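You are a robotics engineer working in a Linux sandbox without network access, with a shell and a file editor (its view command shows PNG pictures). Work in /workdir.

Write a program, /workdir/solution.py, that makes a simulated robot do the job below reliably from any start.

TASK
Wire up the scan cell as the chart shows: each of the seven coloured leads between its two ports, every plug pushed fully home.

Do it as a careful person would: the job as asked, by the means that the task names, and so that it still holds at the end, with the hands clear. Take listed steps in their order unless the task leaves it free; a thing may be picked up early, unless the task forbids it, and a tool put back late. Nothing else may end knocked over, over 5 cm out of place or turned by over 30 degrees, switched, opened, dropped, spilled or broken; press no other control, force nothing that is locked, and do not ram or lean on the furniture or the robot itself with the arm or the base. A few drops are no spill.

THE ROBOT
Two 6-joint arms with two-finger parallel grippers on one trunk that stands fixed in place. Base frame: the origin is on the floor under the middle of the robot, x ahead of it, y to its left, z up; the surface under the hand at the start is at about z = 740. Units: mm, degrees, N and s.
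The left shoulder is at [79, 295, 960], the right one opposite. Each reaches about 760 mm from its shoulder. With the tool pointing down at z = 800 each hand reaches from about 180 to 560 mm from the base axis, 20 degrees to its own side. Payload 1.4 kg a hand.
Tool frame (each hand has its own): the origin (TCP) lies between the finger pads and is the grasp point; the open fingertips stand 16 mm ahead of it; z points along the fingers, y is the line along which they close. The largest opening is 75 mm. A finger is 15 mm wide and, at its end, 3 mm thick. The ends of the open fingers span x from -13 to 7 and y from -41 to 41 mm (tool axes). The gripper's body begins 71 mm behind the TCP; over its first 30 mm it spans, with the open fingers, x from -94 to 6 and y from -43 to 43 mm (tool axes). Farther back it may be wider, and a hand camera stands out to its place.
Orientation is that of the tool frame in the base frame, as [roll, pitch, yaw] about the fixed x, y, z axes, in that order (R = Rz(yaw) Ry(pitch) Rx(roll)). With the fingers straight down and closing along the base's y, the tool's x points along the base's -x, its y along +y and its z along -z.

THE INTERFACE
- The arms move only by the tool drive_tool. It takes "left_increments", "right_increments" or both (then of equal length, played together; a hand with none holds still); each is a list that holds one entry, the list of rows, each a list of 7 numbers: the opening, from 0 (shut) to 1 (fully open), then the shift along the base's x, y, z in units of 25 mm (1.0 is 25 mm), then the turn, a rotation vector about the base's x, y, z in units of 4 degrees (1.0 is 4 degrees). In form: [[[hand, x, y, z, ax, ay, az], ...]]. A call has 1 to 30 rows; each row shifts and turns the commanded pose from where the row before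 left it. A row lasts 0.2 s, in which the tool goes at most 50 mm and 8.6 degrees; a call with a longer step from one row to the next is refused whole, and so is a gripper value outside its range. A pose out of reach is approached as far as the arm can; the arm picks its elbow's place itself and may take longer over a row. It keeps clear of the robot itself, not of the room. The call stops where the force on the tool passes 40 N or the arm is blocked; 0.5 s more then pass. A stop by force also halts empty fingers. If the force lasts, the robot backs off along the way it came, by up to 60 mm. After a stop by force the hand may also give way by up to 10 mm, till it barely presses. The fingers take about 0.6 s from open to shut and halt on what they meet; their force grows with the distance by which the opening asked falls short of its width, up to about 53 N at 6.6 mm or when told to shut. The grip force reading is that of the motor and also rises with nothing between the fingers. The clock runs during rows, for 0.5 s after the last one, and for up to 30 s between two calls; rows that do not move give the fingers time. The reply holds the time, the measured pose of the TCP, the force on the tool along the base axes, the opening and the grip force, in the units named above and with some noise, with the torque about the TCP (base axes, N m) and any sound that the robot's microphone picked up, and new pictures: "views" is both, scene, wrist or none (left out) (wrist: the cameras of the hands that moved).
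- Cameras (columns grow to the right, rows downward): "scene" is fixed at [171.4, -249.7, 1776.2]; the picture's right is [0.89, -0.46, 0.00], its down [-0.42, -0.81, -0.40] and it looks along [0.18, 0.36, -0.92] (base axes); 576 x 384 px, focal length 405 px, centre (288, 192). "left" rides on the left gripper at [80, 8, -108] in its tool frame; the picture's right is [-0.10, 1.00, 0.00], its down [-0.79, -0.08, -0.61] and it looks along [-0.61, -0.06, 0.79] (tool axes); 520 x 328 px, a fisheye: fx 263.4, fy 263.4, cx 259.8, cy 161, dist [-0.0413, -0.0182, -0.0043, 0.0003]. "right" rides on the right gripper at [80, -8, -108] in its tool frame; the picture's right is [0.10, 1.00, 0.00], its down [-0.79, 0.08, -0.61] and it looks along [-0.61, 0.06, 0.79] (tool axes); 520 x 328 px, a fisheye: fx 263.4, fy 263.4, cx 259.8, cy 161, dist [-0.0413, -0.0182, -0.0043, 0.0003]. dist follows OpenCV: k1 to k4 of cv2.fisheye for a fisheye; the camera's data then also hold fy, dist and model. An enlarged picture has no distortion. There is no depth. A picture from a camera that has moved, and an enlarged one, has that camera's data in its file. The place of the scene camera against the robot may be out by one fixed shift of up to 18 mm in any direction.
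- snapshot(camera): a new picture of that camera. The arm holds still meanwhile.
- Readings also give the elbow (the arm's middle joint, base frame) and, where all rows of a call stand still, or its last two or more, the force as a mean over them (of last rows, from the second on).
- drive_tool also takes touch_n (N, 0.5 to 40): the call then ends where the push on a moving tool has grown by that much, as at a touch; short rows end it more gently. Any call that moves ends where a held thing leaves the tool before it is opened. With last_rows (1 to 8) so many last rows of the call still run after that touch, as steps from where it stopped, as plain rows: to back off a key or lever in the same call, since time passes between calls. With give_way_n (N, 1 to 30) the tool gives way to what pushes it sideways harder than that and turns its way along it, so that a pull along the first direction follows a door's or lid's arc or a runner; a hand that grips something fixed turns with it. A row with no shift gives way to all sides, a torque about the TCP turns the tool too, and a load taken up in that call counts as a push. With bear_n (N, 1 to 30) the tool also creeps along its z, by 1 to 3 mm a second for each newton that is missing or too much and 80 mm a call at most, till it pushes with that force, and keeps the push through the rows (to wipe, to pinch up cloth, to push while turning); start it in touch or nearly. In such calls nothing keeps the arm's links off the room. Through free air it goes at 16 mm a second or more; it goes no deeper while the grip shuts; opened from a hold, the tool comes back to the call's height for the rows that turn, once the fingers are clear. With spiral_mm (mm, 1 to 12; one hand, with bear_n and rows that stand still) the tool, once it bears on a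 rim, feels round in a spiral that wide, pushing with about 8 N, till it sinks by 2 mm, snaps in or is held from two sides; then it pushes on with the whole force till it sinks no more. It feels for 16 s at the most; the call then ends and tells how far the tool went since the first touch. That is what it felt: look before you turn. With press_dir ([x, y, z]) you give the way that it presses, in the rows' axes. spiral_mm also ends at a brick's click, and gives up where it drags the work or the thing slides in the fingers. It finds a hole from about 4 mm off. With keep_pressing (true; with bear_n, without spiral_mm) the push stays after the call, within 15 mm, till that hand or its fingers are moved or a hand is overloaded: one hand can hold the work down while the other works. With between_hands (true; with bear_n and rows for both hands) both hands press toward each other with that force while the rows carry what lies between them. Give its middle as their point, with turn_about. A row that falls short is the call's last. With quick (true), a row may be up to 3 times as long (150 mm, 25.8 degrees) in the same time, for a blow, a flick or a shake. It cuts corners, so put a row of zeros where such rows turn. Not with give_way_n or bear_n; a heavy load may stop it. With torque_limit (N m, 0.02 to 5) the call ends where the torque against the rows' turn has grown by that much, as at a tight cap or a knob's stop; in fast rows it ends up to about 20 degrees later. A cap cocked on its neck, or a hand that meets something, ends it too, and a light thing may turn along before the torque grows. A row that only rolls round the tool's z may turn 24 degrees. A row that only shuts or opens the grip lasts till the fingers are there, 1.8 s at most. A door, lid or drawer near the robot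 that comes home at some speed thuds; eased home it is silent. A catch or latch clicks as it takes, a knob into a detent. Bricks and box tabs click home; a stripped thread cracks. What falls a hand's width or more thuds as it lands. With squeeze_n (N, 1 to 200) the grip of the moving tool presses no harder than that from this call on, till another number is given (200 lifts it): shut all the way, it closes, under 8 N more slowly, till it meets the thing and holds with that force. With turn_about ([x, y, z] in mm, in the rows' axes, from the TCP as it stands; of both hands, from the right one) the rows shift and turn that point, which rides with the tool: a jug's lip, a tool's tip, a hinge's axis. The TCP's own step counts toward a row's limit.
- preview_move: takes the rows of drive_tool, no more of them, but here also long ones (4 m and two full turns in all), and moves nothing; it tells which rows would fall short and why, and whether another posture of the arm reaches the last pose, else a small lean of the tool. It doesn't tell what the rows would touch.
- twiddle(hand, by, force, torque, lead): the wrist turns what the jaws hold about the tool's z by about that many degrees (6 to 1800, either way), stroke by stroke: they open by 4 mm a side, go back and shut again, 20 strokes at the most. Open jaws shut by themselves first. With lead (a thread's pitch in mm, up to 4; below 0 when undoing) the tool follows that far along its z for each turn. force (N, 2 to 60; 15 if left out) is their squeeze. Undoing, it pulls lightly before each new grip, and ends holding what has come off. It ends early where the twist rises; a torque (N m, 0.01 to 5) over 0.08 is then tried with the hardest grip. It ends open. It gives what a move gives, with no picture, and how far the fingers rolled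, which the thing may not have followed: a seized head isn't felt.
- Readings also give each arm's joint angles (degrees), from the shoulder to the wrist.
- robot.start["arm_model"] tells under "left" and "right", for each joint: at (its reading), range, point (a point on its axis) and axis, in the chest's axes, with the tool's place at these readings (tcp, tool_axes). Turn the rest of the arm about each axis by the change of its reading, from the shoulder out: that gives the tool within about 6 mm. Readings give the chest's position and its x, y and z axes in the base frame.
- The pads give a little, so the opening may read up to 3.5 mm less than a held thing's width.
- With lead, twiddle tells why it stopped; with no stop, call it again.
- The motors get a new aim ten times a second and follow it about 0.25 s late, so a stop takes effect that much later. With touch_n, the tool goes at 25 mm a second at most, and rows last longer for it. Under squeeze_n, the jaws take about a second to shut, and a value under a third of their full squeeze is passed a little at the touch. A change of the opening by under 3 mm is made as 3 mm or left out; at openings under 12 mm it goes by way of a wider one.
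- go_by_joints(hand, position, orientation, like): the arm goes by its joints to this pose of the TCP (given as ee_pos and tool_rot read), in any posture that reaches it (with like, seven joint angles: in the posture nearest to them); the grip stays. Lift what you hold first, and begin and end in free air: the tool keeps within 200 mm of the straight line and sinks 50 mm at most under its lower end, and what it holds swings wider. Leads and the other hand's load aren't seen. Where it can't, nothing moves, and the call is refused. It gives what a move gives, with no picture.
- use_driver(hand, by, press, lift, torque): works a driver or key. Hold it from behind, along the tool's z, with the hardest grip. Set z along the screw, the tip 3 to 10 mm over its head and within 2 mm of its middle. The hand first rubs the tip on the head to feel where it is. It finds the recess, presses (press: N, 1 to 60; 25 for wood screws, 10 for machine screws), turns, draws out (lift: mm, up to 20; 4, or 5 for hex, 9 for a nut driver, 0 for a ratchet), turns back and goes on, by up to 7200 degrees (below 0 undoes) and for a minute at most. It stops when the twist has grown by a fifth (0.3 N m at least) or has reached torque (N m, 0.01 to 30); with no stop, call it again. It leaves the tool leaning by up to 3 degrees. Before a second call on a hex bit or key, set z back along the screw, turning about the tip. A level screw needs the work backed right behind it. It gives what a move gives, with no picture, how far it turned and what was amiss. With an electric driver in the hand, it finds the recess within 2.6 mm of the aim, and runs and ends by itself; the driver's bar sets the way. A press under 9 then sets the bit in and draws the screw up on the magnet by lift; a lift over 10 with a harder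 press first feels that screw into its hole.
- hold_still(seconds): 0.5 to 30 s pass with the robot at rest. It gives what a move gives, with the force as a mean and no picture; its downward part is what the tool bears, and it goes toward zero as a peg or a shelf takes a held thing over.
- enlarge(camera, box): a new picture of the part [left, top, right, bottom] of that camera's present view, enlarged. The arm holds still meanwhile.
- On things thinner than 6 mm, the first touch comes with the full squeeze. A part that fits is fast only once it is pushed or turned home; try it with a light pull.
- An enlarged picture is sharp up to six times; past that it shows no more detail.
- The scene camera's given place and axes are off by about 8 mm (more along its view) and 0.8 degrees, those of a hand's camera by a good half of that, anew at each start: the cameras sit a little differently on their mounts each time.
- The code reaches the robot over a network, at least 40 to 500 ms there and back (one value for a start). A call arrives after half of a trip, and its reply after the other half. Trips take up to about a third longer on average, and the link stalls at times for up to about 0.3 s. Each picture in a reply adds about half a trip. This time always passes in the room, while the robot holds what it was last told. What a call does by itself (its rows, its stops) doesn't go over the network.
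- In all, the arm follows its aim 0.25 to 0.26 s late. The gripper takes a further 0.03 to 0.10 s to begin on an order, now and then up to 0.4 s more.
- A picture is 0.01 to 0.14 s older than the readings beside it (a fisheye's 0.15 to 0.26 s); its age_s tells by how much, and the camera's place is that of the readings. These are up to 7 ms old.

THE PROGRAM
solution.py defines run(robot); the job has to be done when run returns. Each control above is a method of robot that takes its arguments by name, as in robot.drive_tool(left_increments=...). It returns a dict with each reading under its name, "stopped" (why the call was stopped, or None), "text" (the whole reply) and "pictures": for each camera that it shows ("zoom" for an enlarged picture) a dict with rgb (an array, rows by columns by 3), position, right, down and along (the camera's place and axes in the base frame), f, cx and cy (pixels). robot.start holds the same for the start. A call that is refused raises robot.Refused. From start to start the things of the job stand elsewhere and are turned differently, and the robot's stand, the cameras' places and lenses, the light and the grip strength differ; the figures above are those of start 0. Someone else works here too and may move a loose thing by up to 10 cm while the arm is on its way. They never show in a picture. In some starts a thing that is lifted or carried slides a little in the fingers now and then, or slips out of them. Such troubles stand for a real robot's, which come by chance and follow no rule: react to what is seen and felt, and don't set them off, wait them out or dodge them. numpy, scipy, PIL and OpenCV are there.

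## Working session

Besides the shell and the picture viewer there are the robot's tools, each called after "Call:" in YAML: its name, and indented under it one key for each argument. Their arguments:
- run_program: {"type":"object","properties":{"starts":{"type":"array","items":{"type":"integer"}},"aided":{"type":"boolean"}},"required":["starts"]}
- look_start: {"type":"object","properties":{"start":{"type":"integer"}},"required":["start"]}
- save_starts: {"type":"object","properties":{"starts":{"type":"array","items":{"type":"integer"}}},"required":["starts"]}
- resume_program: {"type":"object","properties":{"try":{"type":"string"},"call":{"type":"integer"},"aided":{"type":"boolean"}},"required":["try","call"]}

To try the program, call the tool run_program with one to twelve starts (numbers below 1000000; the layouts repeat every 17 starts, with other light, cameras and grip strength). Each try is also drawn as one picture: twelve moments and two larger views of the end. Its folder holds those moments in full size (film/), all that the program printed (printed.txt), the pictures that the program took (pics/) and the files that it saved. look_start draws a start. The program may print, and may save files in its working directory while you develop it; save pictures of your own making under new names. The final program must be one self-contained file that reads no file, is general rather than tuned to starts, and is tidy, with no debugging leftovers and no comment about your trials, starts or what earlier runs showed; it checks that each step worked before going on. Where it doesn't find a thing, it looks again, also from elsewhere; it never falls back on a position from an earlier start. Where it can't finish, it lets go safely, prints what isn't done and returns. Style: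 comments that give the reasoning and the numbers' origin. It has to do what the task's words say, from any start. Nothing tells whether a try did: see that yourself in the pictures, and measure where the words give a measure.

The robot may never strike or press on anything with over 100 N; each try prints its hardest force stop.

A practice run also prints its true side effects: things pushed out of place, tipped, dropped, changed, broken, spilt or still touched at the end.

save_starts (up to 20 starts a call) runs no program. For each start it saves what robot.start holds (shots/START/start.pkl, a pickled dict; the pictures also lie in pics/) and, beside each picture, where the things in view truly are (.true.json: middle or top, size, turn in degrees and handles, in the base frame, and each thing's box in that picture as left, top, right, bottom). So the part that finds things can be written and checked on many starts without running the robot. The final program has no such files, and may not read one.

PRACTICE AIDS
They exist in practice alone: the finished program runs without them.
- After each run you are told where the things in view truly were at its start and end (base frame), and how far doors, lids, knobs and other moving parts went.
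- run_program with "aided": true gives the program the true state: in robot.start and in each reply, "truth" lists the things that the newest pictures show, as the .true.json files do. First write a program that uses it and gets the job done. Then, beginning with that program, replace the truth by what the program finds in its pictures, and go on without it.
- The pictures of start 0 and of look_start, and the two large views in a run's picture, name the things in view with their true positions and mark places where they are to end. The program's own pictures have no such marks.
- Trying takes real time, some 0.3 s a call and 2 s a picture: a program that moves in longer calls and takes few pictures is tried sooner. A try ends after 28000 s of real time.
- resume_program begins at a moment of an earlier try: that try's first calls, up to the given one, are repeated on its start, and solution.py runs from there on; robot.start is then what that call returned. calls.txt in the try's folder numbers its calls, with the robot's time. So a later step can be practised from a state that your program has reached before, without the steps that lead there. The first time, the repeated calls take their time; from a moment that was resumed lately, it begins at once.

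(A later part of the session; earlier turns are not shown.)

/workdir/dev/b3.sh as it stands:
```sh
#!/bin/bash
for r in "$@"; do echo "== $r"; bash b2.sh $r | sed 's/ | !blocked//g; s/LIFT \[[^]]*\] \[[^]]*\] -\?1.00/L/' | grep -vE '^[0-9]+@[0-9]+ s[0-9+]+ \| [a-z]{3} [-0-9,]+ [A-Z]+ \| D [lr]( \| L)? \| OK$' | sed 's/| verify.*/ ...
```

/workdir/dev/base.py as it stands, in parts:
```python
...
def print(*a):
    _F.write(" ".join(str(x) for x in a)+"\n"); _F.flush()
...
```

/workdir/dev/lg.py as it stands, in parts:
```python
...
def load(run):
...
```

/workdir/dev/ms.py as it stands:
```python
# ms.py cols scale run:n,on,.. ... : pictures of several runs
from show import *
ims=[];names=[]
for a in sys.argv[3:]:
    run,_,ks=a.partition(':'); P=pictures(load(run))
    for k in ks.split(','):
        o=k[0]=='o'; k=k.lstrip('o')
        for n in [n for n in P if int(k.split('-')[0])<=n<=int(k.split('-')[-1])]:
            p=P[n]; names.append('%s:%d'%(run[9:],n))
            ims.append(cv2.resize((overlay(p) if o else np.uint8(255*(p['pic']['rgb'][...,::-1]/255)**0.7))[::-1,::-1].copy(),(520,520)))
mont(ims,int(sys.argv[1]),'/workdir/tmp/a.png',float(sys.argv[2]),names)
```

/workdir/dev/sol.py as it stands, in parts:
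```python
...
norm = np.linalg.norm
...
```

View /workdir/tmp/a.png

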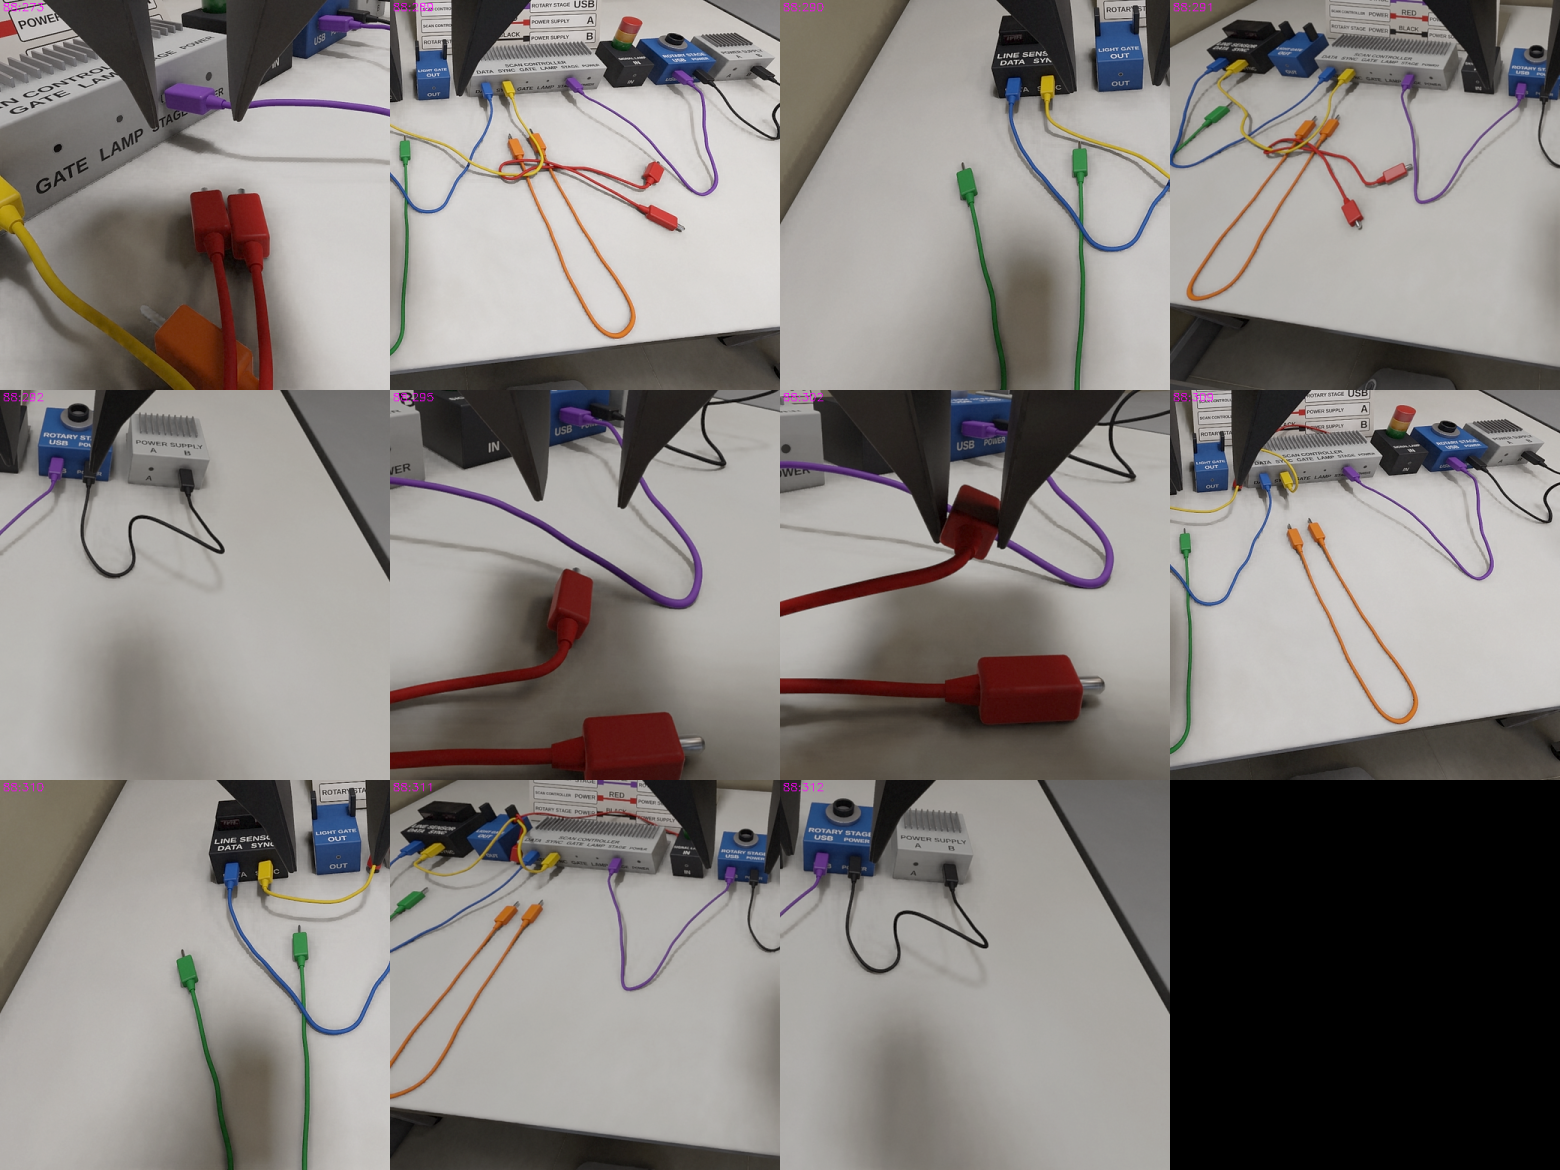

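View /workdir/runs/025_start88/film.png

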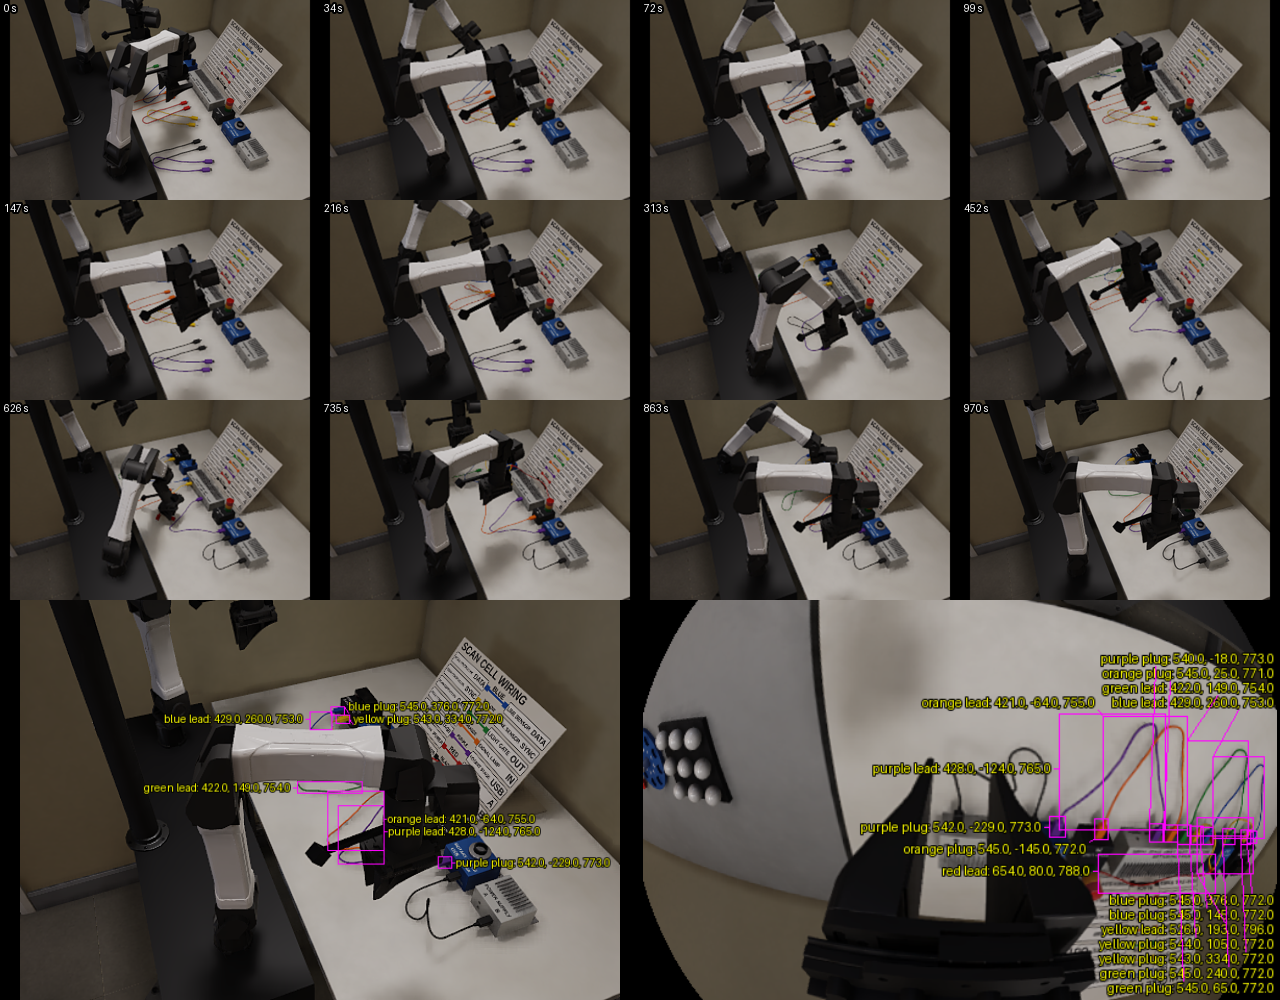

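```bash
cd /workdir/dev && cat lg.py; python3 - <<'P'
from lg import *
import numpy as np
L=load('025_start88'); n=0
for r in L:
    if r[0] in('start','look','cal','plug','note'): continue
    n+=1
    if 282<=n<=308 and r[0]=='drive_tool':
        side='left' if 'left_increments' in r[1] else 'right'
        R=r[2]
        ex=[l for l in R['text'].split('\n') if not l.startswith(('left_','right_','left j','right j','chest','time_s','taken','stops so far'))]
        print(n,side,len(r[1][side+'_increments'][0]),R['time_s'],R[side+'_ee_pos'],R[side+'_contact_force'],R[side+'_gripper_width'],R['stopped'],ex)
P
bash b3.sh 025_start{68,69,70,71,73,74,80,81,83,84}
```

```text
import pickle,sys,numpy as np
sys.path.insert(0,'/workdir/dev')
np.set_printoptions(precision=2,suppress=True,linewidth=200)
def load(run):
    import glob
    p=glob.glob('/workdir/runs/%s*/log.pkl'%run) if '_' not in run else ['/workdir/runs/%s/log.pkl'%run]
    f=open(p[0],'rb'); out=[]
    while True:
        try: out.append(pickle.load(f))
        except (EOFError,pickle.UnpicklingError): break
    import os,cv2
    files=sorted(glob.glob(os.path.dirname(p[0])+'/pics/*zoom.png'),key=lambda f:int(os.path.basename(f).split('_')[0])); k=0
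    class Lazy(dict):
        def __missing__(s,key):
            if key!='rgb': raise KeyError(key)
            return cv2.imread(s['file'])[...,::-1].copy()
    for r in out:
        if r[0]=='enlarge':
            if k<len(files): r[2]['pictures']['zoom']=Lazy(r[2]['pictures']['zoom'],file=files[k])
            k+=1
    return out
282 left 6 594.8 [472.2, 45.8, 792.4] [-0.2, 0.0, -2.9] 15.0 None []
283 left 29 601.3 [344.2, -50.8, 805.9] [-0.1, 2.2, 1.0] 15.0 None []
284 left 3 602.7 [355.8, -55.8, 766.8] [-2.1, 3.9, 0.8] 15.0 None []
285 left 2 603.8 [360.2, -58.9, 760.3] [-0.7, 2.7, 2.0] 15.0 None []
286 left 2 605.2 [360.2, -61.2, 759.0] [-1.0, 1.5, 0.8] 26.1 None []
287 left 23 610.5 [275.8, 271.8, 1052.0] [-1.2, 0.0, -1.4] 25.9 None ['heard: thud']
288 right 6 612.5 [274.8, -256.7, 1055.5] [-2.4, -0.5, -2.7] 25.9 None []
293 left 6 618.7 [275.6, 341.2, 1053.9] [-1.3, -0.7, -2.4] 25.9 None []
294 right 12 621.8 [357.0, -45.2, 828.4] [0.0, -0.4, 1.5] 25.9 None []
296 right 5 624.8 [368.3, -55.0, 778.8] [-0.2, 0.9, 0.3] 31.8 None []
297 right 3 626.1 [370.0, -55.3, 762.5] [-1.2, -0.2, 1.7] 31.8 None []
298 right 1 627.1 [369.7, -55.9, 760.6] [-0.5, 0.9, 1.3] 31.8 None []
299 right 2 629.2 [370.1, -57.0, 759.5] [1.1, 1.6, 0.5] 18.6 None []
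300 right 2 630.4 [370.1, -57.2, 759.6] [0.7, 0.4, 0.0] 17.9 None []
301 right 8 632.7 [349.0, -30.9, 799.2] [0.5, 0.7, -1.7] 17.9 None []
303 right 24 639.4 [350.8, 65.6, 1086.9] [2.1, 0.6, -5.6] 17.9 None []
304 right 29 646.0 [338.4, 73.4, 1272.7] [8.8, 12.2, -13.9] 17.8 None []
305 right 30 649.1 [338.2, -113.1, 1317.5] [0.0, 1.5, 2.1] 0.0 stopped in row 12 (right hand): the held thing left the tool; the commanded pose is now the measured one ['heard: thud, thud', 'stopped in row 12 (right hand): the held thing left the tool; the commanded pose is now the measured one']
306 right 2 650.4 [338.1, -112.7, 1317.4] [-0.7, -0.4, 0.3] 25.9 None []
307 left 6 652.4 [276.2, 274.5, 1054.2] [-1.4, 0.5, -2.5] 25.9 None []
308 right 16 656.4 [277.6, -259.0, 1056.7] [0.5, -0.3, 1.7] 25.9 None []
== 025_start68
0@16 s0+14 | CLEAR gre -45,351,-19  | to [-90 390 -12]
5@130 s4+10 | CLEAR bla -162,-246,7  | to [-110 -435 -25]
16@385 s14+0 | cpu 84.55
== 025_start69
0@16 s0+14 | CLEAR ora -69,89,12  | to [-170 89 19]
1@34 s0+14 | CLEAR gre -81,284,-17  | to [-90 394 10]
4@99 s2+12 | CLEAR ora -88,48,13  | to [-150 48 17]
7@168 s4+10 | CLEAR bla -62,-286,-6  | to [-110 -316 -15]
13@298 s9+5 | red -129,13,34 PSA | D r | held 1.00 [5 -0 0 -0 0 0] 1.00 | OK
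17@400 s13+1 | gre -113,174,47 LGO | D l | !force on 40 N | OK
18@427 s14+0 | AGAIN orange 15.00 [-4 0 1] | hold 32 0 3.10 2.63 0 32 | AGAIN purple 14.80 [-1 -3 6] | AGAIN black 14.80 [-2 0 1]
19@477 s14+0 | AGAIN red 15.00 [-0 2 7]
20@510 s14+0 | cpu 97.95
== 025_start70
0@18 s0+14 | CLEAR gre -82,334,-19  | to [-90 384 -7]
3@82 s2+12 | CLEAR ora -63,44,14  | to [-70 13 6] | hold 26 -24 8.00 0.00 0 14
6@150 s4+10 | CLEAR bla -129,-275,-5  | to [-170 -315 -16]
12@283 s9+5 | pur -142,-364,-54 RSU | D r | snag 0.73 0.25 | pick False 26.10
13@300 s9+5 | pur -118,-389,-68 RSU | D r | TOW r 2.35 [-138 -347 8] [30 105 0]
14@313 s9+5 | pur -87,-283,-62 RSU | D r | snag 0.95 0.09 | OK
19@439 s14+0 | AGAIN yellow 14.90 [-4 0 1] | AGAIN orange 14.90 [-5 1 1]
20@482 s14+0 | cpu 103.41
== 025_start71
0@16 s0+14 | CLEAR gre -112,293,1  | to [-130 372 20]
6@148 s5+9 | pur -241,-329,-91 RSU | D r | held 1.07 [-1 0 -6 -0 -3 1] 1.00 | OK
7@171 s6+8 | bla -120,-259,-56 PSB | D r | hold 26 28 8.03 0.00 0 14 | pick False 25.60
8@189 s6+8 | bla -102,-221,-28 RSP | D r | hold 28 8 4.93 0.00 0 28 | L | !pop | OK
9@216 s6+8 | bla -172,-414,-45 PSB | D r | pick True 11.90 | OK
11@260 s8+6 | red -87,-20,-44 PSA | RELAY left 32 0 [-130 -40 0] | hold 26 -24 8.00 0.00 0 14
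12@283 s8+6 | red -124,-42,-40 PSA | D r | pick False 32.20
13@296 s8+6 | red -124,-42,-40 PSA | D r | pick False 31.90
14@309 s8+6 | red -123,-41,-40 PSA | D r | L | !force on 40 N | OK
20@463 s14+0 | hold 32 8 6.91 2.05 0 32 | AGAIN purple 14.80 [4 4 0] | AGAIN purple 14.80 [-2 0 0] | AGAIN black 14.90 [-2 0 -0] | hold 32 -24 4.84 1.98 0 32 | AGAIN red 14.80 [-3 -0 0]
21@532 s14+0 | AGAIN red 14.80 [-4 0 -1]
22@565 s14+0 | cpu 145.63
== 025_start73
0@16 s0+14 | CLEAR ora -67,43,-3  | to [-130 32 -7]
1@35 s0+14 | CLEAR gre -90,263,6  | to [-130 373 25]
4@98 s2+12 | yel -49,-217,-1 SCS | RELAY right 32 0 [-190 0 0]
6@142 s3+11 | yel -123,12,-108 LSS | D l | hold 28 0 5.24 0.70 0 28 | pick True 12.20 | MISSED | OK
14@347 s11+3 | ora -215,-124,-69 SLI | RELAY left 32 0 [-190 -120 0]
18@441 s14+0 | AGAIN blue 14.90 [-2 -0 2] | hold 22 0 5.36 0.02 0 22 | AGAIN orange 14.90 [-4 0 6]
19@484 s14+0 | hold 26 -24 7.06 2.26 0 26 | AGAIN orange 15.10 [-2 -0 1]
20@519 s14+0 | cpu 95.07
== 025_start74
0@16 s0+14 | CLEAR gre -118,279,17  | to [-170 369 25]
3@80 s2+12 | yel -130,-124,-5 SCS | D l | pick True 15.20 | OK
4@103 s3+11 | yel -116,-162,-40 LSS | D l | pick True 15.20 | OK
9@212 s8+6 | red -77,-20,-41 SCP | D l | hold 26 28 8.00 0.00 0 14 | pick True 15.20 | L | OK
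10@244 s9+5 | red -106,-120,-32 PSA | D r | pick True 15.20 | OK
11@268 s10+4 | ora -58,68,8 SCL | D l | hold 26 -24 8.92 0.92 0 14 | L | OK
12@300 s11+3 | ora -155,-136,-67 SLI | D r | TOW r 1.10 [-167 -96 0] [60 0 0]
13@313 s11+3 | ora -83,-128,-47 SLI | D r | pick True 15.20 | OK
14@337 s12+2 | gre -180,373,49 LGO | D l | inspect 0.37 [5 1 6 -0 0 4]
15@346 s12+2 | gre -114,258,1 SCG | D l | pick True 12.00 | L | OK
16@375 s13+1 | gre -155,196,41 LGO | D l | snag 0.51 0.06 | pick True 12.00 | OK
17@399 s14+0 | AGAIN yellow 14.80 [-4 -0 2]
18@433 s14+0 | AGAIN red 15.20 [-4 -1 2]
19@466 s14+0 | cpu 99.71
== 025_start80
0@16 s0+14 | CLEAR gre -66,304,9  | to [-90 383 25]
5@122 s4+10 | CLEAR bla -46,-176,-20  | to [-150 -296 -25]
11@265 s9+5 | red -168,-194,48 SCP | D r | pick True 12.00 | OK
16@387 s14+0 | AGAIN red 12.00 [-2 1 2]
17@418 s14+0 | cpu 73.95
== 025_start81
0@16 s0+14 | CLEAR gre -121,302,28  | to [-90 392 25]
5@130 s4+10 | CLEAR bla -117,-308,-16  | to [-170 -318 -22]
10@233 s8+6 | pur -59,-416,-28 SCS | D r | L | held 1.29 [0 -0 -1 0 -14 0] 1.00 | ASIDE [-45 45 0] 0.00
14@328 s11+3 | pur -146,-146,-26 RSU | D r | hold 32 -24 5.69 2.82 0 32 | pick False 32.20
15@341 s11+3 | pur -144,-144,-26 RSU | D r | hold 32 -24 7.24 1.87 0 32 | pick False 31.90
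16@353 s11+3 | pur -142,-142,-26 RSU | D r | hold 32 -24 5.90 3.03 0 32 | pick False 31.90
17@365 s11+3 | pur -139,-141,-26 RSU | D r | hold 32 -24 5.29 2.42 0 32 | pick False 32.50
18@377 s11+3 | RESTART | pur -15,-60,0 SCS | D l | hold 26 0 4.41 2.01 0 26 | !pop | L | MISSED | OK
19@413 s11+3 | pur -152,-140,-21 RSU | D r | pick False 32.20
20@425 s11+3 | pur -150,-139,-22 RSU | D r | pick False 31.60
21@436 s11+3 | pur -146,-138,-24 RSU | D r | hold 32 -24 6.74 1.37 0 32 | pick False 32.50
22@448 s11+3 | pur -144,-135,-22 RSU | D r | hold 32 0 3.57 3.10 0 32 | pick False 31.60
23@460 s11+3 | RESTART | pur -15,-60,0 RSU | RELAY left 32 0 [-110 -70 0] | hold 26 0 4.89 2.49 0 26 | !pop
24@479 s10+4 | gre -140,372,69 LGO | D l | pick True 14.50 | L | held 0.87 [-1 -0 -5 0 0 -1] 1.00 | MISSED | held 1.16 [8 0 -3 0 -10 0] 1.00 | MISSED | OK
25@526 s11+3 | gre -151,87,-34 SCG | D l | pick True 11.90 | OK
27@575 s13+1 | pur -140,-139,-30 RSU | D r | hold 26 -24 8.25 0.25 0 14 | held 0.99 [5 0 0 0 0 -0] 1.00 | OK
28@603 s14+0 | AGAIN orange 14.80 [-6 0 7]
29@636 s14+0 | AGAIN black 14.80 [-3 0 1]
30@669 s14+0 | cpu 177.30
== 025_start83
0@16 s0+14 | CLEAR ora -87,50,-9  | to [-150 39 -14]
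1@34 s0+14 | CLEAR gre -180,271,-36  | to [-150 341 -17]
5@122 s3+11 | yel -122,-148,-49 LSS | D l | !out of reach | OK
12@282 s10+4 | ora -85,92,-12 SCL | D l | hold 26 28 8.00 0.00 0 14 | L | OK
16@388 s14+0 | hold 32 -16 4.57 0.00 0 32 | AGAIN blue 14.80 [-4 -1 1] | AGAIN yellow 14.80 [-4 0 0] | AGAIN blue 14.80 [-6 1 1] | AGAIN yellow 15.10 [-5 1 1]
17@454 s14+0 | cpu 80.32
== 025_start84
0@16 s0+14 | CLEAR ora -92,57,1  | to [-130 36 -4]
3@81 s2+12 | yel -48,-202,-4 SCS | RELAY right 32 0 [-130 -10 0]
5@123 s3+11 | yel -104,22,-68 LSS | D l | snag 0.64 0.18 | pick False 26.00
6@142 s3+11 | yel -102,20,-65 LSS | D l | TOW l 5.29 [-148 86 21] [-90 90 0]
7@158 s3+11 | yel -142,105,119 LSS | RELAY left 32 180 [-110 180 80] | hold 26 28 8.00 0.00 0 14 | snag 0.78 0.05
8@181 s3+11 | yel -109,179,92 LSS | RELAY left 10 0 [-90 220 0]
9@201 s3+11 | RESTART | yel -15,60,0 SCS | D l | !pop | L | OK
10@230 s3+11 | yel -163,201,90 LSS | D l | MISSED | OK
11@262 s4+9
13@298 s5+9 | pur -162,-328,-62 RSU | D r | hold 32 0 3.28 0.31 0 32 | OK
18@420 s10+4 | ora -144,140,-26 SCL | D l | hold 26 -24 8.00 0.00 0 14 | pick False 26.00
19@438 s10+4 | ora -109,156,-1 SCL | D l | inspect 0.47 [-0 -0 6 -0 0 1] | hold 26 24 5.37 0.00 0 26 | L | OK
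20@468 s11+3 | ora -151,-94,-64 SLI | D r | pick True 12.00 | OK
23@545 s14+0 | AGAIN orange 15.00 [-7 2 8]
24@579 s14+0 | cpu 136.45
```

```bash
cd /workdir/dev && grep -c "left the tool" ../runs/0{18,19,20,21,25}_*/out.txt | grep -v ':0'; cat > l9.py <<'P'
from lg import *
import glob,re
for d in sorted(sum([glob.glob('/workdir/runs/%s_*'%k) for k in sys.argv[1:]],[])):
    run=d.split('/')[-1]; txt=open(d+'/out.txt').read()
    lifts=[int(m.group(1)) for m in re.finditer(r'(?m)^(\d+) +LIFT',txt)]
    calls=[None]+[r for r in load(run) if r[0] not in('start','look','cal','plug','note')]
    for n in lifts:
        col=re.findall(r'(?m)^(\d+) (?:CHOSE|CLEAR) (\w+)',txt); col=[c for k,c in col if int(k)<=n][-1]
        s=''
        for r in calls[n+1:n+7]:
            if r[0]!='drive_tool': break
            side='left' if 'left_increments' in r[1] else 'right'; R=r[2]
            h=[l[7:] for l in R['text'].split('\n') if l.startswith('heard')]
            s+=' z%.0f:%.0f%s%s'%(R[side+'_ee_pos'][2]-740,np.linalg.norm(R[side+'_contact_force']),'('+h[0]+')' if h else '','!'+R['stopped'][30:60] if R['stopped'] else '')
        print(run[:3],run[9:],n,col[:3],s)
P
python3 l9.py 019 020 021 025
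```

```text
../runs/020_start20/out.txt:1
../runs/021_start37/out.txt:1
../runs/025_start88/out.txt:1
019 1 124 yel  z351:2 z552:2 z542:3 z319:4 z210:3 z80:5
019 1 233 bla  z361:1 z569:1 z410:2 z220:3 z83:4
019 1 280 red  z360:2 z561:1 z562:3 z267:2 z226:2 z83:4
019 1 326 ora  z359:2 z566:5 z560:3 z442:3 z225:1 z79:3
019 1 380 gre  z344:2 z550:3 z543:4 z429:2 z205:3 z82:4
019 11 39 blu  z355:2 z564:2 z450:2 z210:3 z84:5
019 11 87 yel  z350:3 z559:2 z403:4 z212:3 z80:6
019 11 155 pur  z359:2 z553:2 z554:4 z403:2 z216:3 z80:4
019 11 208 red  z353:2 z559:3 z552:4 z267:2 z218:2 z81:3
019 11 282 ora  z354:1 z562:3 z550:3 z488:3 z216:1 z79:3
019 11 380 gre  z353:2 z561:1 z559:3 z218:4 z81:6
019 11 516 bla  z354:2 z561:1 z554:5 z552:4 z277:1 z214:2
019 2 44 blu  z343:1 z548:1 z487:3 z206:3 z79:5
019 2 116 yel  z345:2 z552:2 z538:3 z326:1 z207:3 z77:4
019 2 210 bla  z343:2 z550:1 z402:2 z204:2 z79:5
019 2 261 red  z349:4 z549:5 z537:3 z252:1 z211:1 z77:2
019 2 312 gre  z346:2 z547:1 z547:5 z361:2 z207:1 z75:3
019 2 373 ora  z328:4 z340:4 z556:4 z540:3 z480:4 z206:1
019 3 44 blu  z346:2 z549:3 z459:2 z209:3 z77:3
019 3 85 blu  z347:1 z549:3 z402:2 z207:1 z79:4
019 3 157 yel  z351:1 z553:3 z537:4 z249:1 z207:3 z78:4
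019 3 259 gre  z343:4 z549:3 z548:3 z247:2 z208:2 z78:4
019 3 309 pur  z357:4 z560:2 z557:4 z304:4 z217:4 z81:5
019 3 365 bla  z356:3 z561:1 z386:3 z215:3 z82:3
019 3 499 red  z355:2 z562:3 z552:2 z294:2 z217:1 z80:4
019 6 43 blu  z364:3 z558:3 z432:2 z216:2 z81:4
019 6 95 yel  z354:2 z560:4 z551:3 z396:3 z216:2 z80:2
019 6 272 bla  z352:2 z556:3 z405:2 z214:1 z77:4
019 6 325 ora  z358:2 z560:2 z407:3 z219:1 z82:4
019 6 374 gre  z358:2 z559:3 z554:4 z342:3 z216:2 z80:4
019 7 55 yel  z360:2 z561:5 z552:3 z346:3 z221:1 z77:4
019 7 167 bla  z378:3 z582:2 z477:2 z234:3 z86:4
019 7 216 red  z378:2 z583:2 z576:3 z279:2 z239:1 z85:4
019 7 268 ora  z372:2 z580:5 z576:3 z544:4 z239:2 z84:3
019 7 319 gre  z361:1 z560:2 z558:3 z332:2 z218:4 z81:6
019 7 367 blu  z360:2 z560:2 z394:1 z216:3 z82:5
019 8 46 blu  z351:2 z560:3 z411:3 z215:3 z80:3
019 8 97 yel  z363:1 z558:4 z552:4 z342:2 z222:3 z80:3
019 8 173 red  z367:2 z567:4 z567:3 z359:3 z233:2 z82:4
019 8 224 ora  z357:3 z562:3 z502:5 z218:2 z78:4
019 8 311 pur  z376:3 z576:2 z568:4 z330:4 z228:4 z85:7
019 8 357 bla  z346:1 z370:2 z576:2 z444:2 z228:2 z84:4
019 8 406 gre  z360:3 z560:2 z560:4 z335:2 z220:0 z77:3
019 9 109 yel  z363:3 z560:2 z554:3 z447:4 z220:3 z78:4
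019 9 158 pur  z358:3 z555:3 z545:3 z213:2 z73:1
019 9 206 bla  z350:2 z554:2 z453:2 z215:3 z79:4
019 9 253 gre  z361:2 z563:4 z564:5 z447:2 z220:1 z80:4
019 9 308 red  z351:2 z557:3 z549:4 z328:3 z217:2 z75:4
019 9 346 ora  z350:3 z557:1 z360:4 z213:1 z78:4
019 9 371 ora  z352:2 z558:2 z322:3 z210:2 z79:2
019 9 430 red  z346:1 z358:2 z567:5 z261:2 z222:1 z80:4
020 20 203 bla  z354:2 z545:6 z446:2(pop) z231:2 z78:3
020 20 378 red  z355:3 z561:4 z552:2 z369:3 z219:3 z78:4
020 20 429 ora  z353:2 z561:4 z553:1 z466:3 z216:2 z78:3
020 20 479 gre  z353:2 z548:2 z550:3 z376:2 z209:3 z79:5
020 21 166 bla  z362:2 z564:2 z397:3 z216:3 z84:4
020 21 212 red  z363:2 z563:2 z306:2 z222:1 z82:6
020 21 258 ora  z361:2 z561:2 z509:5 z223:1 z79:5
020 21 308 blu  z363:3 z558:2 z447:2 z218:2 z81:4
020 21 360 gre  z361:3 z567:3 z555:5 z455:2 z219:3 z82:5
020 22 222 bla  z351:2 z548:3 z362:2 z209:4 z79:4
020 22 320 ora  z347:1 z555:4 z545:2 z446:3 z209:1 z76:4
020 22 370 gre  z367:3 z562:3 z566:3 z370:1 z225:4 z80:3
020 27 83 yel  z366:2 z565:1 z540:5 z221:1 z80:7
020 27 182 bla  z366:2 z566:2 z347:1 z223:1 z81:2
020 27 232 red  z362:2 z565:2 z544:3 z220:3 z82:5
020 27 280 ora  z361:1 z566:4 z560:3 z480:3 z224:0 z81:3
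020 27 331 gre  z362:2 z557:3 z552:5 z227:1 z214:1 z77:3
020 29 83 yel  z354:3 z562:4 z546:3 z290:2 z213:2 z78:4
020 29 195 bla  z369:3 z576:2 z479:2 z230:2 z85:4
020 29 295 ora  z370:3 z570:3 z567:3 z518:3 z229:1 z82:3
020 29 347 gre  z357:3 z556:2 z556:4 z215:1 z78:2
020 30 70 blu  z375:2 z579:3 z568:5 z536:2 z228:3 z80:4
020 30 376 ora  z343:1 z550:1 z384:3 z207:1 z80:3
020 30 509 pur  z348:2 z542:3 z545:3 z237:3 z211:4 z78:3
020 30 704 yel  z384:1 z584:3 z520:2 z231:3 z81:4
020 32 196 bla  z340:2 z550:2 z418:2 z206:4 z78:4
020 32 289 ora  z327:1 z526:1 z425:4 z195:1 z75:4
020 32 339 gre  z331:3 z532:1 z530:4 z361:3 z188:2 z75:4
020 33 228 ora  z360:2 z567:5 z554:0 z492:5 z216:1 z78:4
020 33 282 gre  z354:2 z553:3 z553:3 z419:2 z212:3 z82:5
020 33 417 yel  z348:2 z562:2 z545:3 z349:3 z213:3 z78:2
020 33 468 pur  z365:2 z560:4 z558:4 z281:5 z217:4 z84:5
021 34 86 yel  z359:1 z563:4 z561:2 z352:1 z229:3 z81:3
021 34 154 red  z365:2 z566:3 z562:4 z228:1 z84:4
021 34 202 ora  z361:2 z571:5 z560:3 z425:3 z223:1 z83:4
021 34 303 bla  z367:2 z572:2 z409:1 z229:1 z82:4
021 34 350 gre  z363:1 z569:2 z559:5 z407:2 z224:1 z83:3
021 35 110 yel  z349:2 z552:2 z540:3 z321:1 z211:4 z78:4
021 35 242 bla  z361:2 z566:2 z409:1 z222:2 z82:4
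021 35 333 ora  z357:2 z566:6 z558:3 z441:3 z226:2 z80:4
021 35 398 gre  z343:1 z549:2 z545:4 z351:4 z203:2 z79:4
021 36 219 ora  z345:3 z554:2 z541:3 z549:5 z210:1 z75:5
021 36 311 bla  z347:2 z556:1 z412:1 z204:3 z81:5
021 36 358 gre  z347:2 z547:3 z545:4 z385:2 z206:2 z77:4
021 37 230 bla  z353:3 z561:1 z469:2 z215:3 z80:3
021 37 342 red  z347:5 z540:15 z572:2(thud, thud, thud) z376:1 z238:3 z82:4
021 37 397 ora  z356:4 z558:2 z555:3 z468:3 z222:2 z79:4
021 37 447 gre  z352:2 z546:3 z551:1 z374:2 z211:3 z80:4
021 40 183 bla  z352:2 z554:2 z417:2 z210:2 z80:3
021 40 233 red  z357:2 z564:2 z357:1 z218:2 z80:5
021 40 308 ora  z363:2 z562:1 z419:3 z218:1 z79:4
021 40 366 gre  z360:2 z557:2 z558:3 z443:2 z213:4 z81:4
021 41 162 bla  z380:2 z578:1 z480:2 z242:1 z84:4
021 41 266 ora  z370:2 z578:2 z573:2 z558:4 z237:2 z86:3
021 41 315 gre  z363:2 z563:1 z561:2 z295:3 z220:3 z81:6
021 41 388 blu  z358:2 z565:1 z444:2 z217:4 z84:3
021 41 413 blu  z360:2 z564:1 z395:2 z218:3 z79:4
021 42 158 red  z369:2 z568:4 z567:4 z360:3 z234:1 z82:3
021 42 269 bla  z373:2 z574:2 z457:1 z233:2 z86:1
021 42 351 ora  z361:2 z557:2 z559:6 z245:1 z220:1 z79:5
021 42 419 gre  z358:2 z559:2 z561:5 z377:2 z219:2 z80:3
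021 42 620 yel  z362:2 z459:34 z480:8! the arm was blocked; the comm z470:20 z44:2 z22:2
021 42 645 yel  z362:2 z556:2 z490:3 z212:2 z85:1
021 43 108 yel  z360:2 z561:4 z555:3 z458:3 z218:2 z84:4
021 43 219 bla  z351:2 z555:2 z456:3 z210:3 z81:4
021 43 266 gre  z358:3 z565:2 z558:4 z410:3 z218:3 z82:3
021 43 393 pur  z352:2 z559:4 z546:4 z262:3 z211:1 z78:4
021 43 460 ora  z350:4 z562:1 z328:2 z216:1 z80:4
021 43 633 red  z360:3 z565:4(pop, thud) z263:1 z223:2 z81:4
021 45 86 yel  z352:2 z556:3 z499:4 z217:1 z78:5
021 45 233 red  z357:2 z557:1 z547:3 z252:1 z211:4 z82:5
021 45 288 bla  z361:4 z554:3 z368:2 z216:2 z81:3
021 45 346 bla  z357:2 z559:2 z553:3 z504:2 z218:2 z80:3
021 45 415 ora  z352:3 z559:3 z555:2 z524:3 z222:0 z78:4
021 45 466 gre  z358:2 z556:2 z554:4 z264:5 z214:4 z81:8
021 47 244 pur  z346:2 z541:2 z542:4 z237:3 z210:5 z79:2
021 47 294 bla  z344:2 z547:1 z369:2 z206:2 z80:4
021 47 345 gre  z383:2 z584:3 z570:4 z421:2 z228:3 z87:4
021 48 57 blu  z368:2 z567:3 z565:2 z350:2 z222:4 z85:4
021 48 177 yel  z351:3 z562:3 z474:5 z210:1 z79:7
021 48 274 bla  z356:2 z556:1 z331:1 z220:2 z79:3
021 48 322 ora  z348:3 z564:5 z548:4 z518:4 z216:1 z77:4
021 48 377 gre  z366:2 z567:3 z562:4 z348:2 z222:3 z86:5
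025 68 88 yel  z363:4 z564:2 z560:2 z348:3 z225:3 z83:3
025 68 155 red  z363:3 z567:4 z560:4 z225:3 z84:3
025 68 202 ora  z364:2 z570:5 z563:2 z429:3 z228:2 z82:5
025 68 294 bla  z366:2 z573:1 z422:2 z228:1 z80:4
025 68 342 gre  z367:2 z566:1 z560:5 z405:2 z223:1 z80:4
025 69 125 yel  z350:2 z552:3 z539:3 z330:1 z209:3 z77:4
025 69 239 bla  z360:1 z568:2 z420:2 z220:2 z82:4
025 69 326 ora  z360:1 z566:5 z559:3 z443:3 z226:1 z80:4
025 69 381 gre  z346:4 z546:1 z546:4 z430:3 z208:3 z78:4
025 70 221 ora  z345:2 z554:4 z539:3 z526:2 z208:1 z76:4
025 70 346 bla  z346:2 z552:3 z396:3 z208:3 z78:2
025 70 396 gre  z345:2 z548:2 z548:5 z384:1 z207:2 z75:5
025 71 198 bla  z355:3 z550:6 z473:2(pop) z227:2 z81:4
025 71 318 red  z356:3 z563:4 z554:4 z410:2 z220:1 z76:4
025 71 370 ora  z358:2 z563:5 z554:1 z465:4 z217:1 z78:3
025 71 421 gre  z350:3 z548:2 z552:3 z379:1 z213:3 z79:4
025 72 207 red  z351:2 z553:2 z444:5 z219:0 z86:6
025 72 401 ora  z352:2 z554:2 z562:6 z219:2 z83:4
025 72 487 ora  z356:1 z560:1 z405:4 z220:1 z83:5
025 72 694 pur  z366:3 z560:2 z559:4 z310:3 z223:5 z84:6
025 73 232 bla  z352:2 z548:3 z361:2 z209:3 z79:4
025 73 329 ora  z362:3 z567:2 z411:4 z222:1 z83:5
025 73 398 gre  z367:2 z565:4 z565:2 z350:1 z224:4 z82:5
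025 74 175 bla  z350:3 z559:4 z418:2 z210:2 z80:4
025 74 226 red  z355:1 z559:3 z435:4 z220:1 z77:2
025 74 282 ora  z360:2 z563:3 z413:4 z215:2 z78:4
025 74 355 gre  z359:3 z555:3 z555:1 z442:3 z214:2 z81:3
025 80 84 yel  z353:3 z562:4 z548:1 z290:1 z212:2 z82:4
025 80 197 bla  z372:2 z574:3 z467:2 z228:1 z83:4
025 80 246 red  z371:2 z571:1 z565:3 z309:1 z231:3 z83:4
025 80 298 ora  z368:2 z569:1 z570:3 z524:4 z233:2 z82:4
025 80 350 gre  z361:2 z554:3 z554:5 z212:2 z80:3
025 81 240 pur  z345:3 z541:2 z540:4 z234:5 z208:1 z79:1
025 81 265 bla  z343:2 z549:3 z396:2 z204:2 z77:4
025 81 310 pur  z375:1 z576:3 z362:3 z237:1 z86:6
025 81 386 pur  z379:3 z576:1 z300:2 z237:1 z86:5
025 81 489 gre  z387:3 z586:1 z574:3 z329:1 z235:1 z86:2
025 81 557 pur  z375:2 z576:4 z350:3 z237:2 z85:6
025 83 201 bla  z341:1 z552:1 z418:2 z205:4 z77:3
025 83 295 ora  z324:2 z526:2 z457:4 z196:2 z75:6
025 83 345 gre  z330:2 z532:4 z535:4 z376:3 z193:1 z77:4
025 84 212 yel  z356:2 z560:2 z432:2 z212:3 z80:1
025 84 329 bla  z362:2 z558:2 z380:2 z216:2 z80:3
025 84 379 red  z357:2 z568:2 z552:2 z265:3 z213:4 z81:5
025 84 449 ora  z355:3 z560:3 z455:5 z216:1 z78:4
025 84 502 gre  z360:3 z556:1 z553:4 z347:3 z212:3 z79:2
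025 88 201 bla  z354:2 z561:2 z469:3 z216:4 z79:4
025 88 227 bla  z356:2 z560:3 z555:3 z550:3 z242:3 z215:3
025 88 302 red  z347:6 z533:20 z578:3(thud, thud)!: the held thing left the tool z577:1 z314:3 z317:2
025 88 412 gre  z352:1 z546:2 z552:3 z386:2 z212:4 z81:2
```

```bash
cd /workdir/dev && awk '$1>=328 && $1<=352' ../runs/025_start81/out.txt | grep -v ' row ' | cut -c1-200; grep -h -B1 "pick False" ../runs/025_start{81,71,84}/out.txt | grep -v '^--' | paste - - | cut -c1-150;  python3 ms.py 4 0.75 025_start81:o331,o344,o416,328 025_start71:o174,o286,o299 025_start84:o423
```

```text
328 SURVEY 11 gre(-140,371,69;10) gre(-77,321,24;6) pur(-146,-146,-26;9)
328 order pur gre
328 CHOSE purple [-145.6 -145.5    0.0    0.0    0.0  -25.7] ('ROTARY STAGE', 'USB')
328 DIRECT right 32 0 True
330    inspect 0.83 [ 0.2 -0.3  6.8 -0.2  0.1 -1.6]
330    hold 32 -24 5.69 2.82 0 32
331    leg [-1.7 -0.2 -0.5 -0.2  0.3 -0.1] [-0.3 -0.2  1.8]
332    leg [ 0.4  1.5  0.5  0.2 -0.2 -0.1] [-0.6 -0.2  1.6]
333    leg [ 0.8 -1.2  0.2  0.0 -0.7 -0.7] [-2.6 -1.6  0.7]
334    fix [ 0.7  0.2  0.3 -0.1 -0.6 -0.5] [-1.9 -2.2  0.8]
335    gentle 18.00
336    pick False 32.20
341 SURVEY 11 gre(-140,371,69;10) gre(-77,320,24;6) pur(-144,-144,-26;9)
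341 order pur gre
341 CHOSE purple [-143.6 -144.2    0.0    0.0    0.0  -26.4] ('ROTARY STAGE', 'USB')
341 DIRECT right 32 0 True
343    inspect 0.86 [-0.0  0.1  6.8  0.0  0.1 -1.5]
343    hold 32 -24 7.24 1.87 0 32
344    leg [-1.5 -0.7 -0.7 -0.2  0.1 -0.1] [ 0.9 -0.3  1.2]
345    leg [ 0.3  0.5 -0.8 -0.1 -0.1 -0.1] [-0.8 -1.3  1.4]
346    leg [ 0.7 -0.8 -0.1 -0.0 -0.7 -1.0] [-2.5 -1.2  0.8]
347    gentle 18.00
348    pick False 31.90
335    gentle 18.00	336    pick False 32.20
347    gentle 18.00	348    pick False 31.90
359    gentle 18.00	360    pick False 31.90
371    gentle 18.30	372    pick False 32.50
419    gentle 18.30	420    pick False 32.20
430    gentle 17.70	431    pick False 31.60
442    gentle 17.40	443    pick False 32.50
454    gentle 17.70	455    pick False 31.60
182    gentle 4.50	183    pick False 25.60
289    gentle 18.40	290    pick False 32.20
302    gentle 17.80	303    pick False 31.90
133    snag 0.64 0.18	136    pick False 26.00
431    gentle 0.00	432    pick False 26.00
```

View /workdir/tmp/a.png

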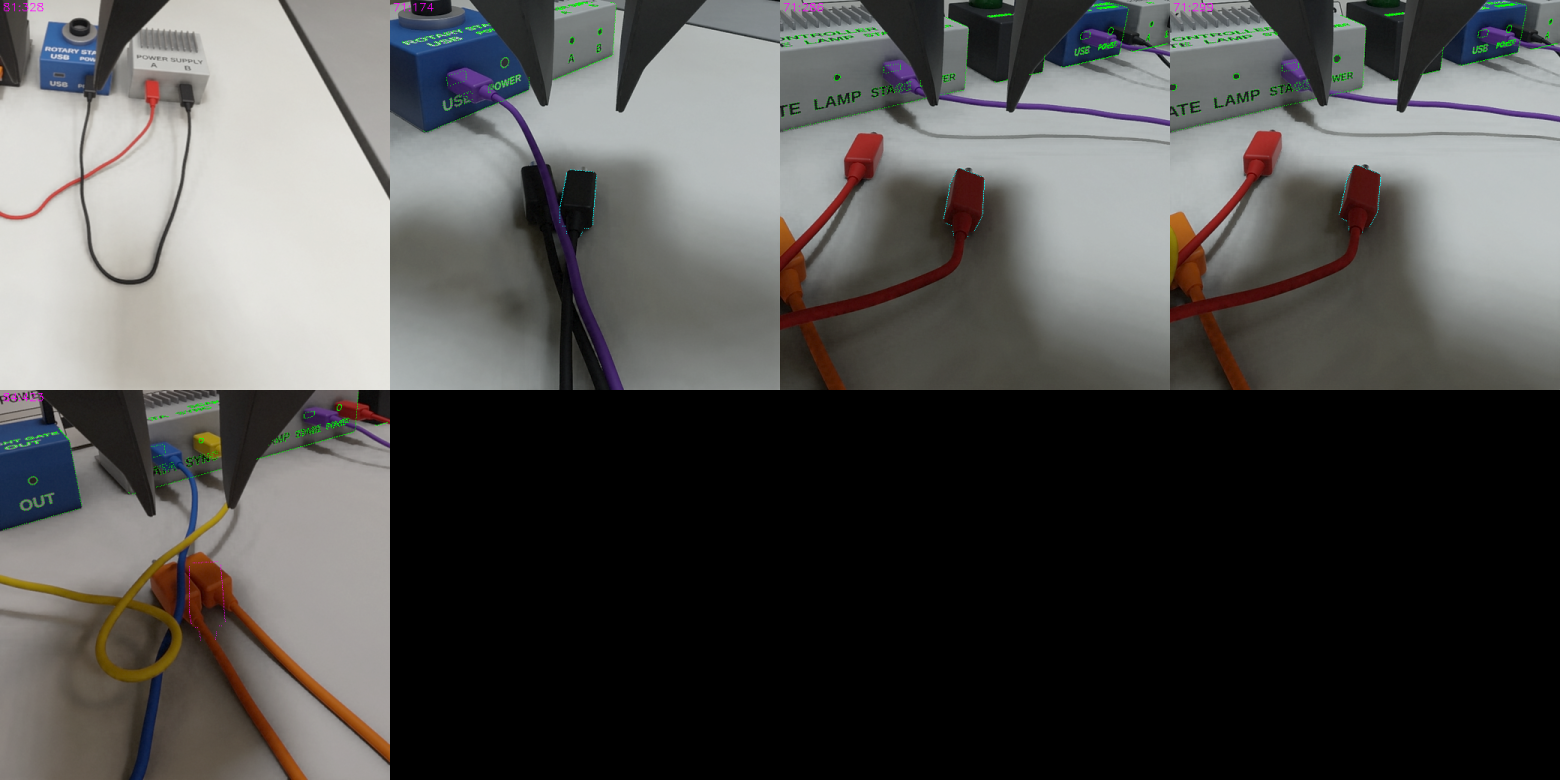

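```bash
cd /workdir/dev; grep -h " inspect " ../runs/025_start71/out.txt | sed -n 13,15p; python3 ms.py 4 0.75 025_start81:o330,o343,o415,o450,327,412,447,574
```

```text
286    inspect 0.98 [ 0.0  0.2  8.3 19.2 -0.0  0.9]
299    inspect 0.97 [ 0.0  0.2  8.4 19.9 -0.1  0.7]
312    inspect 0.98 [ 0.0  0.3  8.4 19.8 -0.2  0.9]
```

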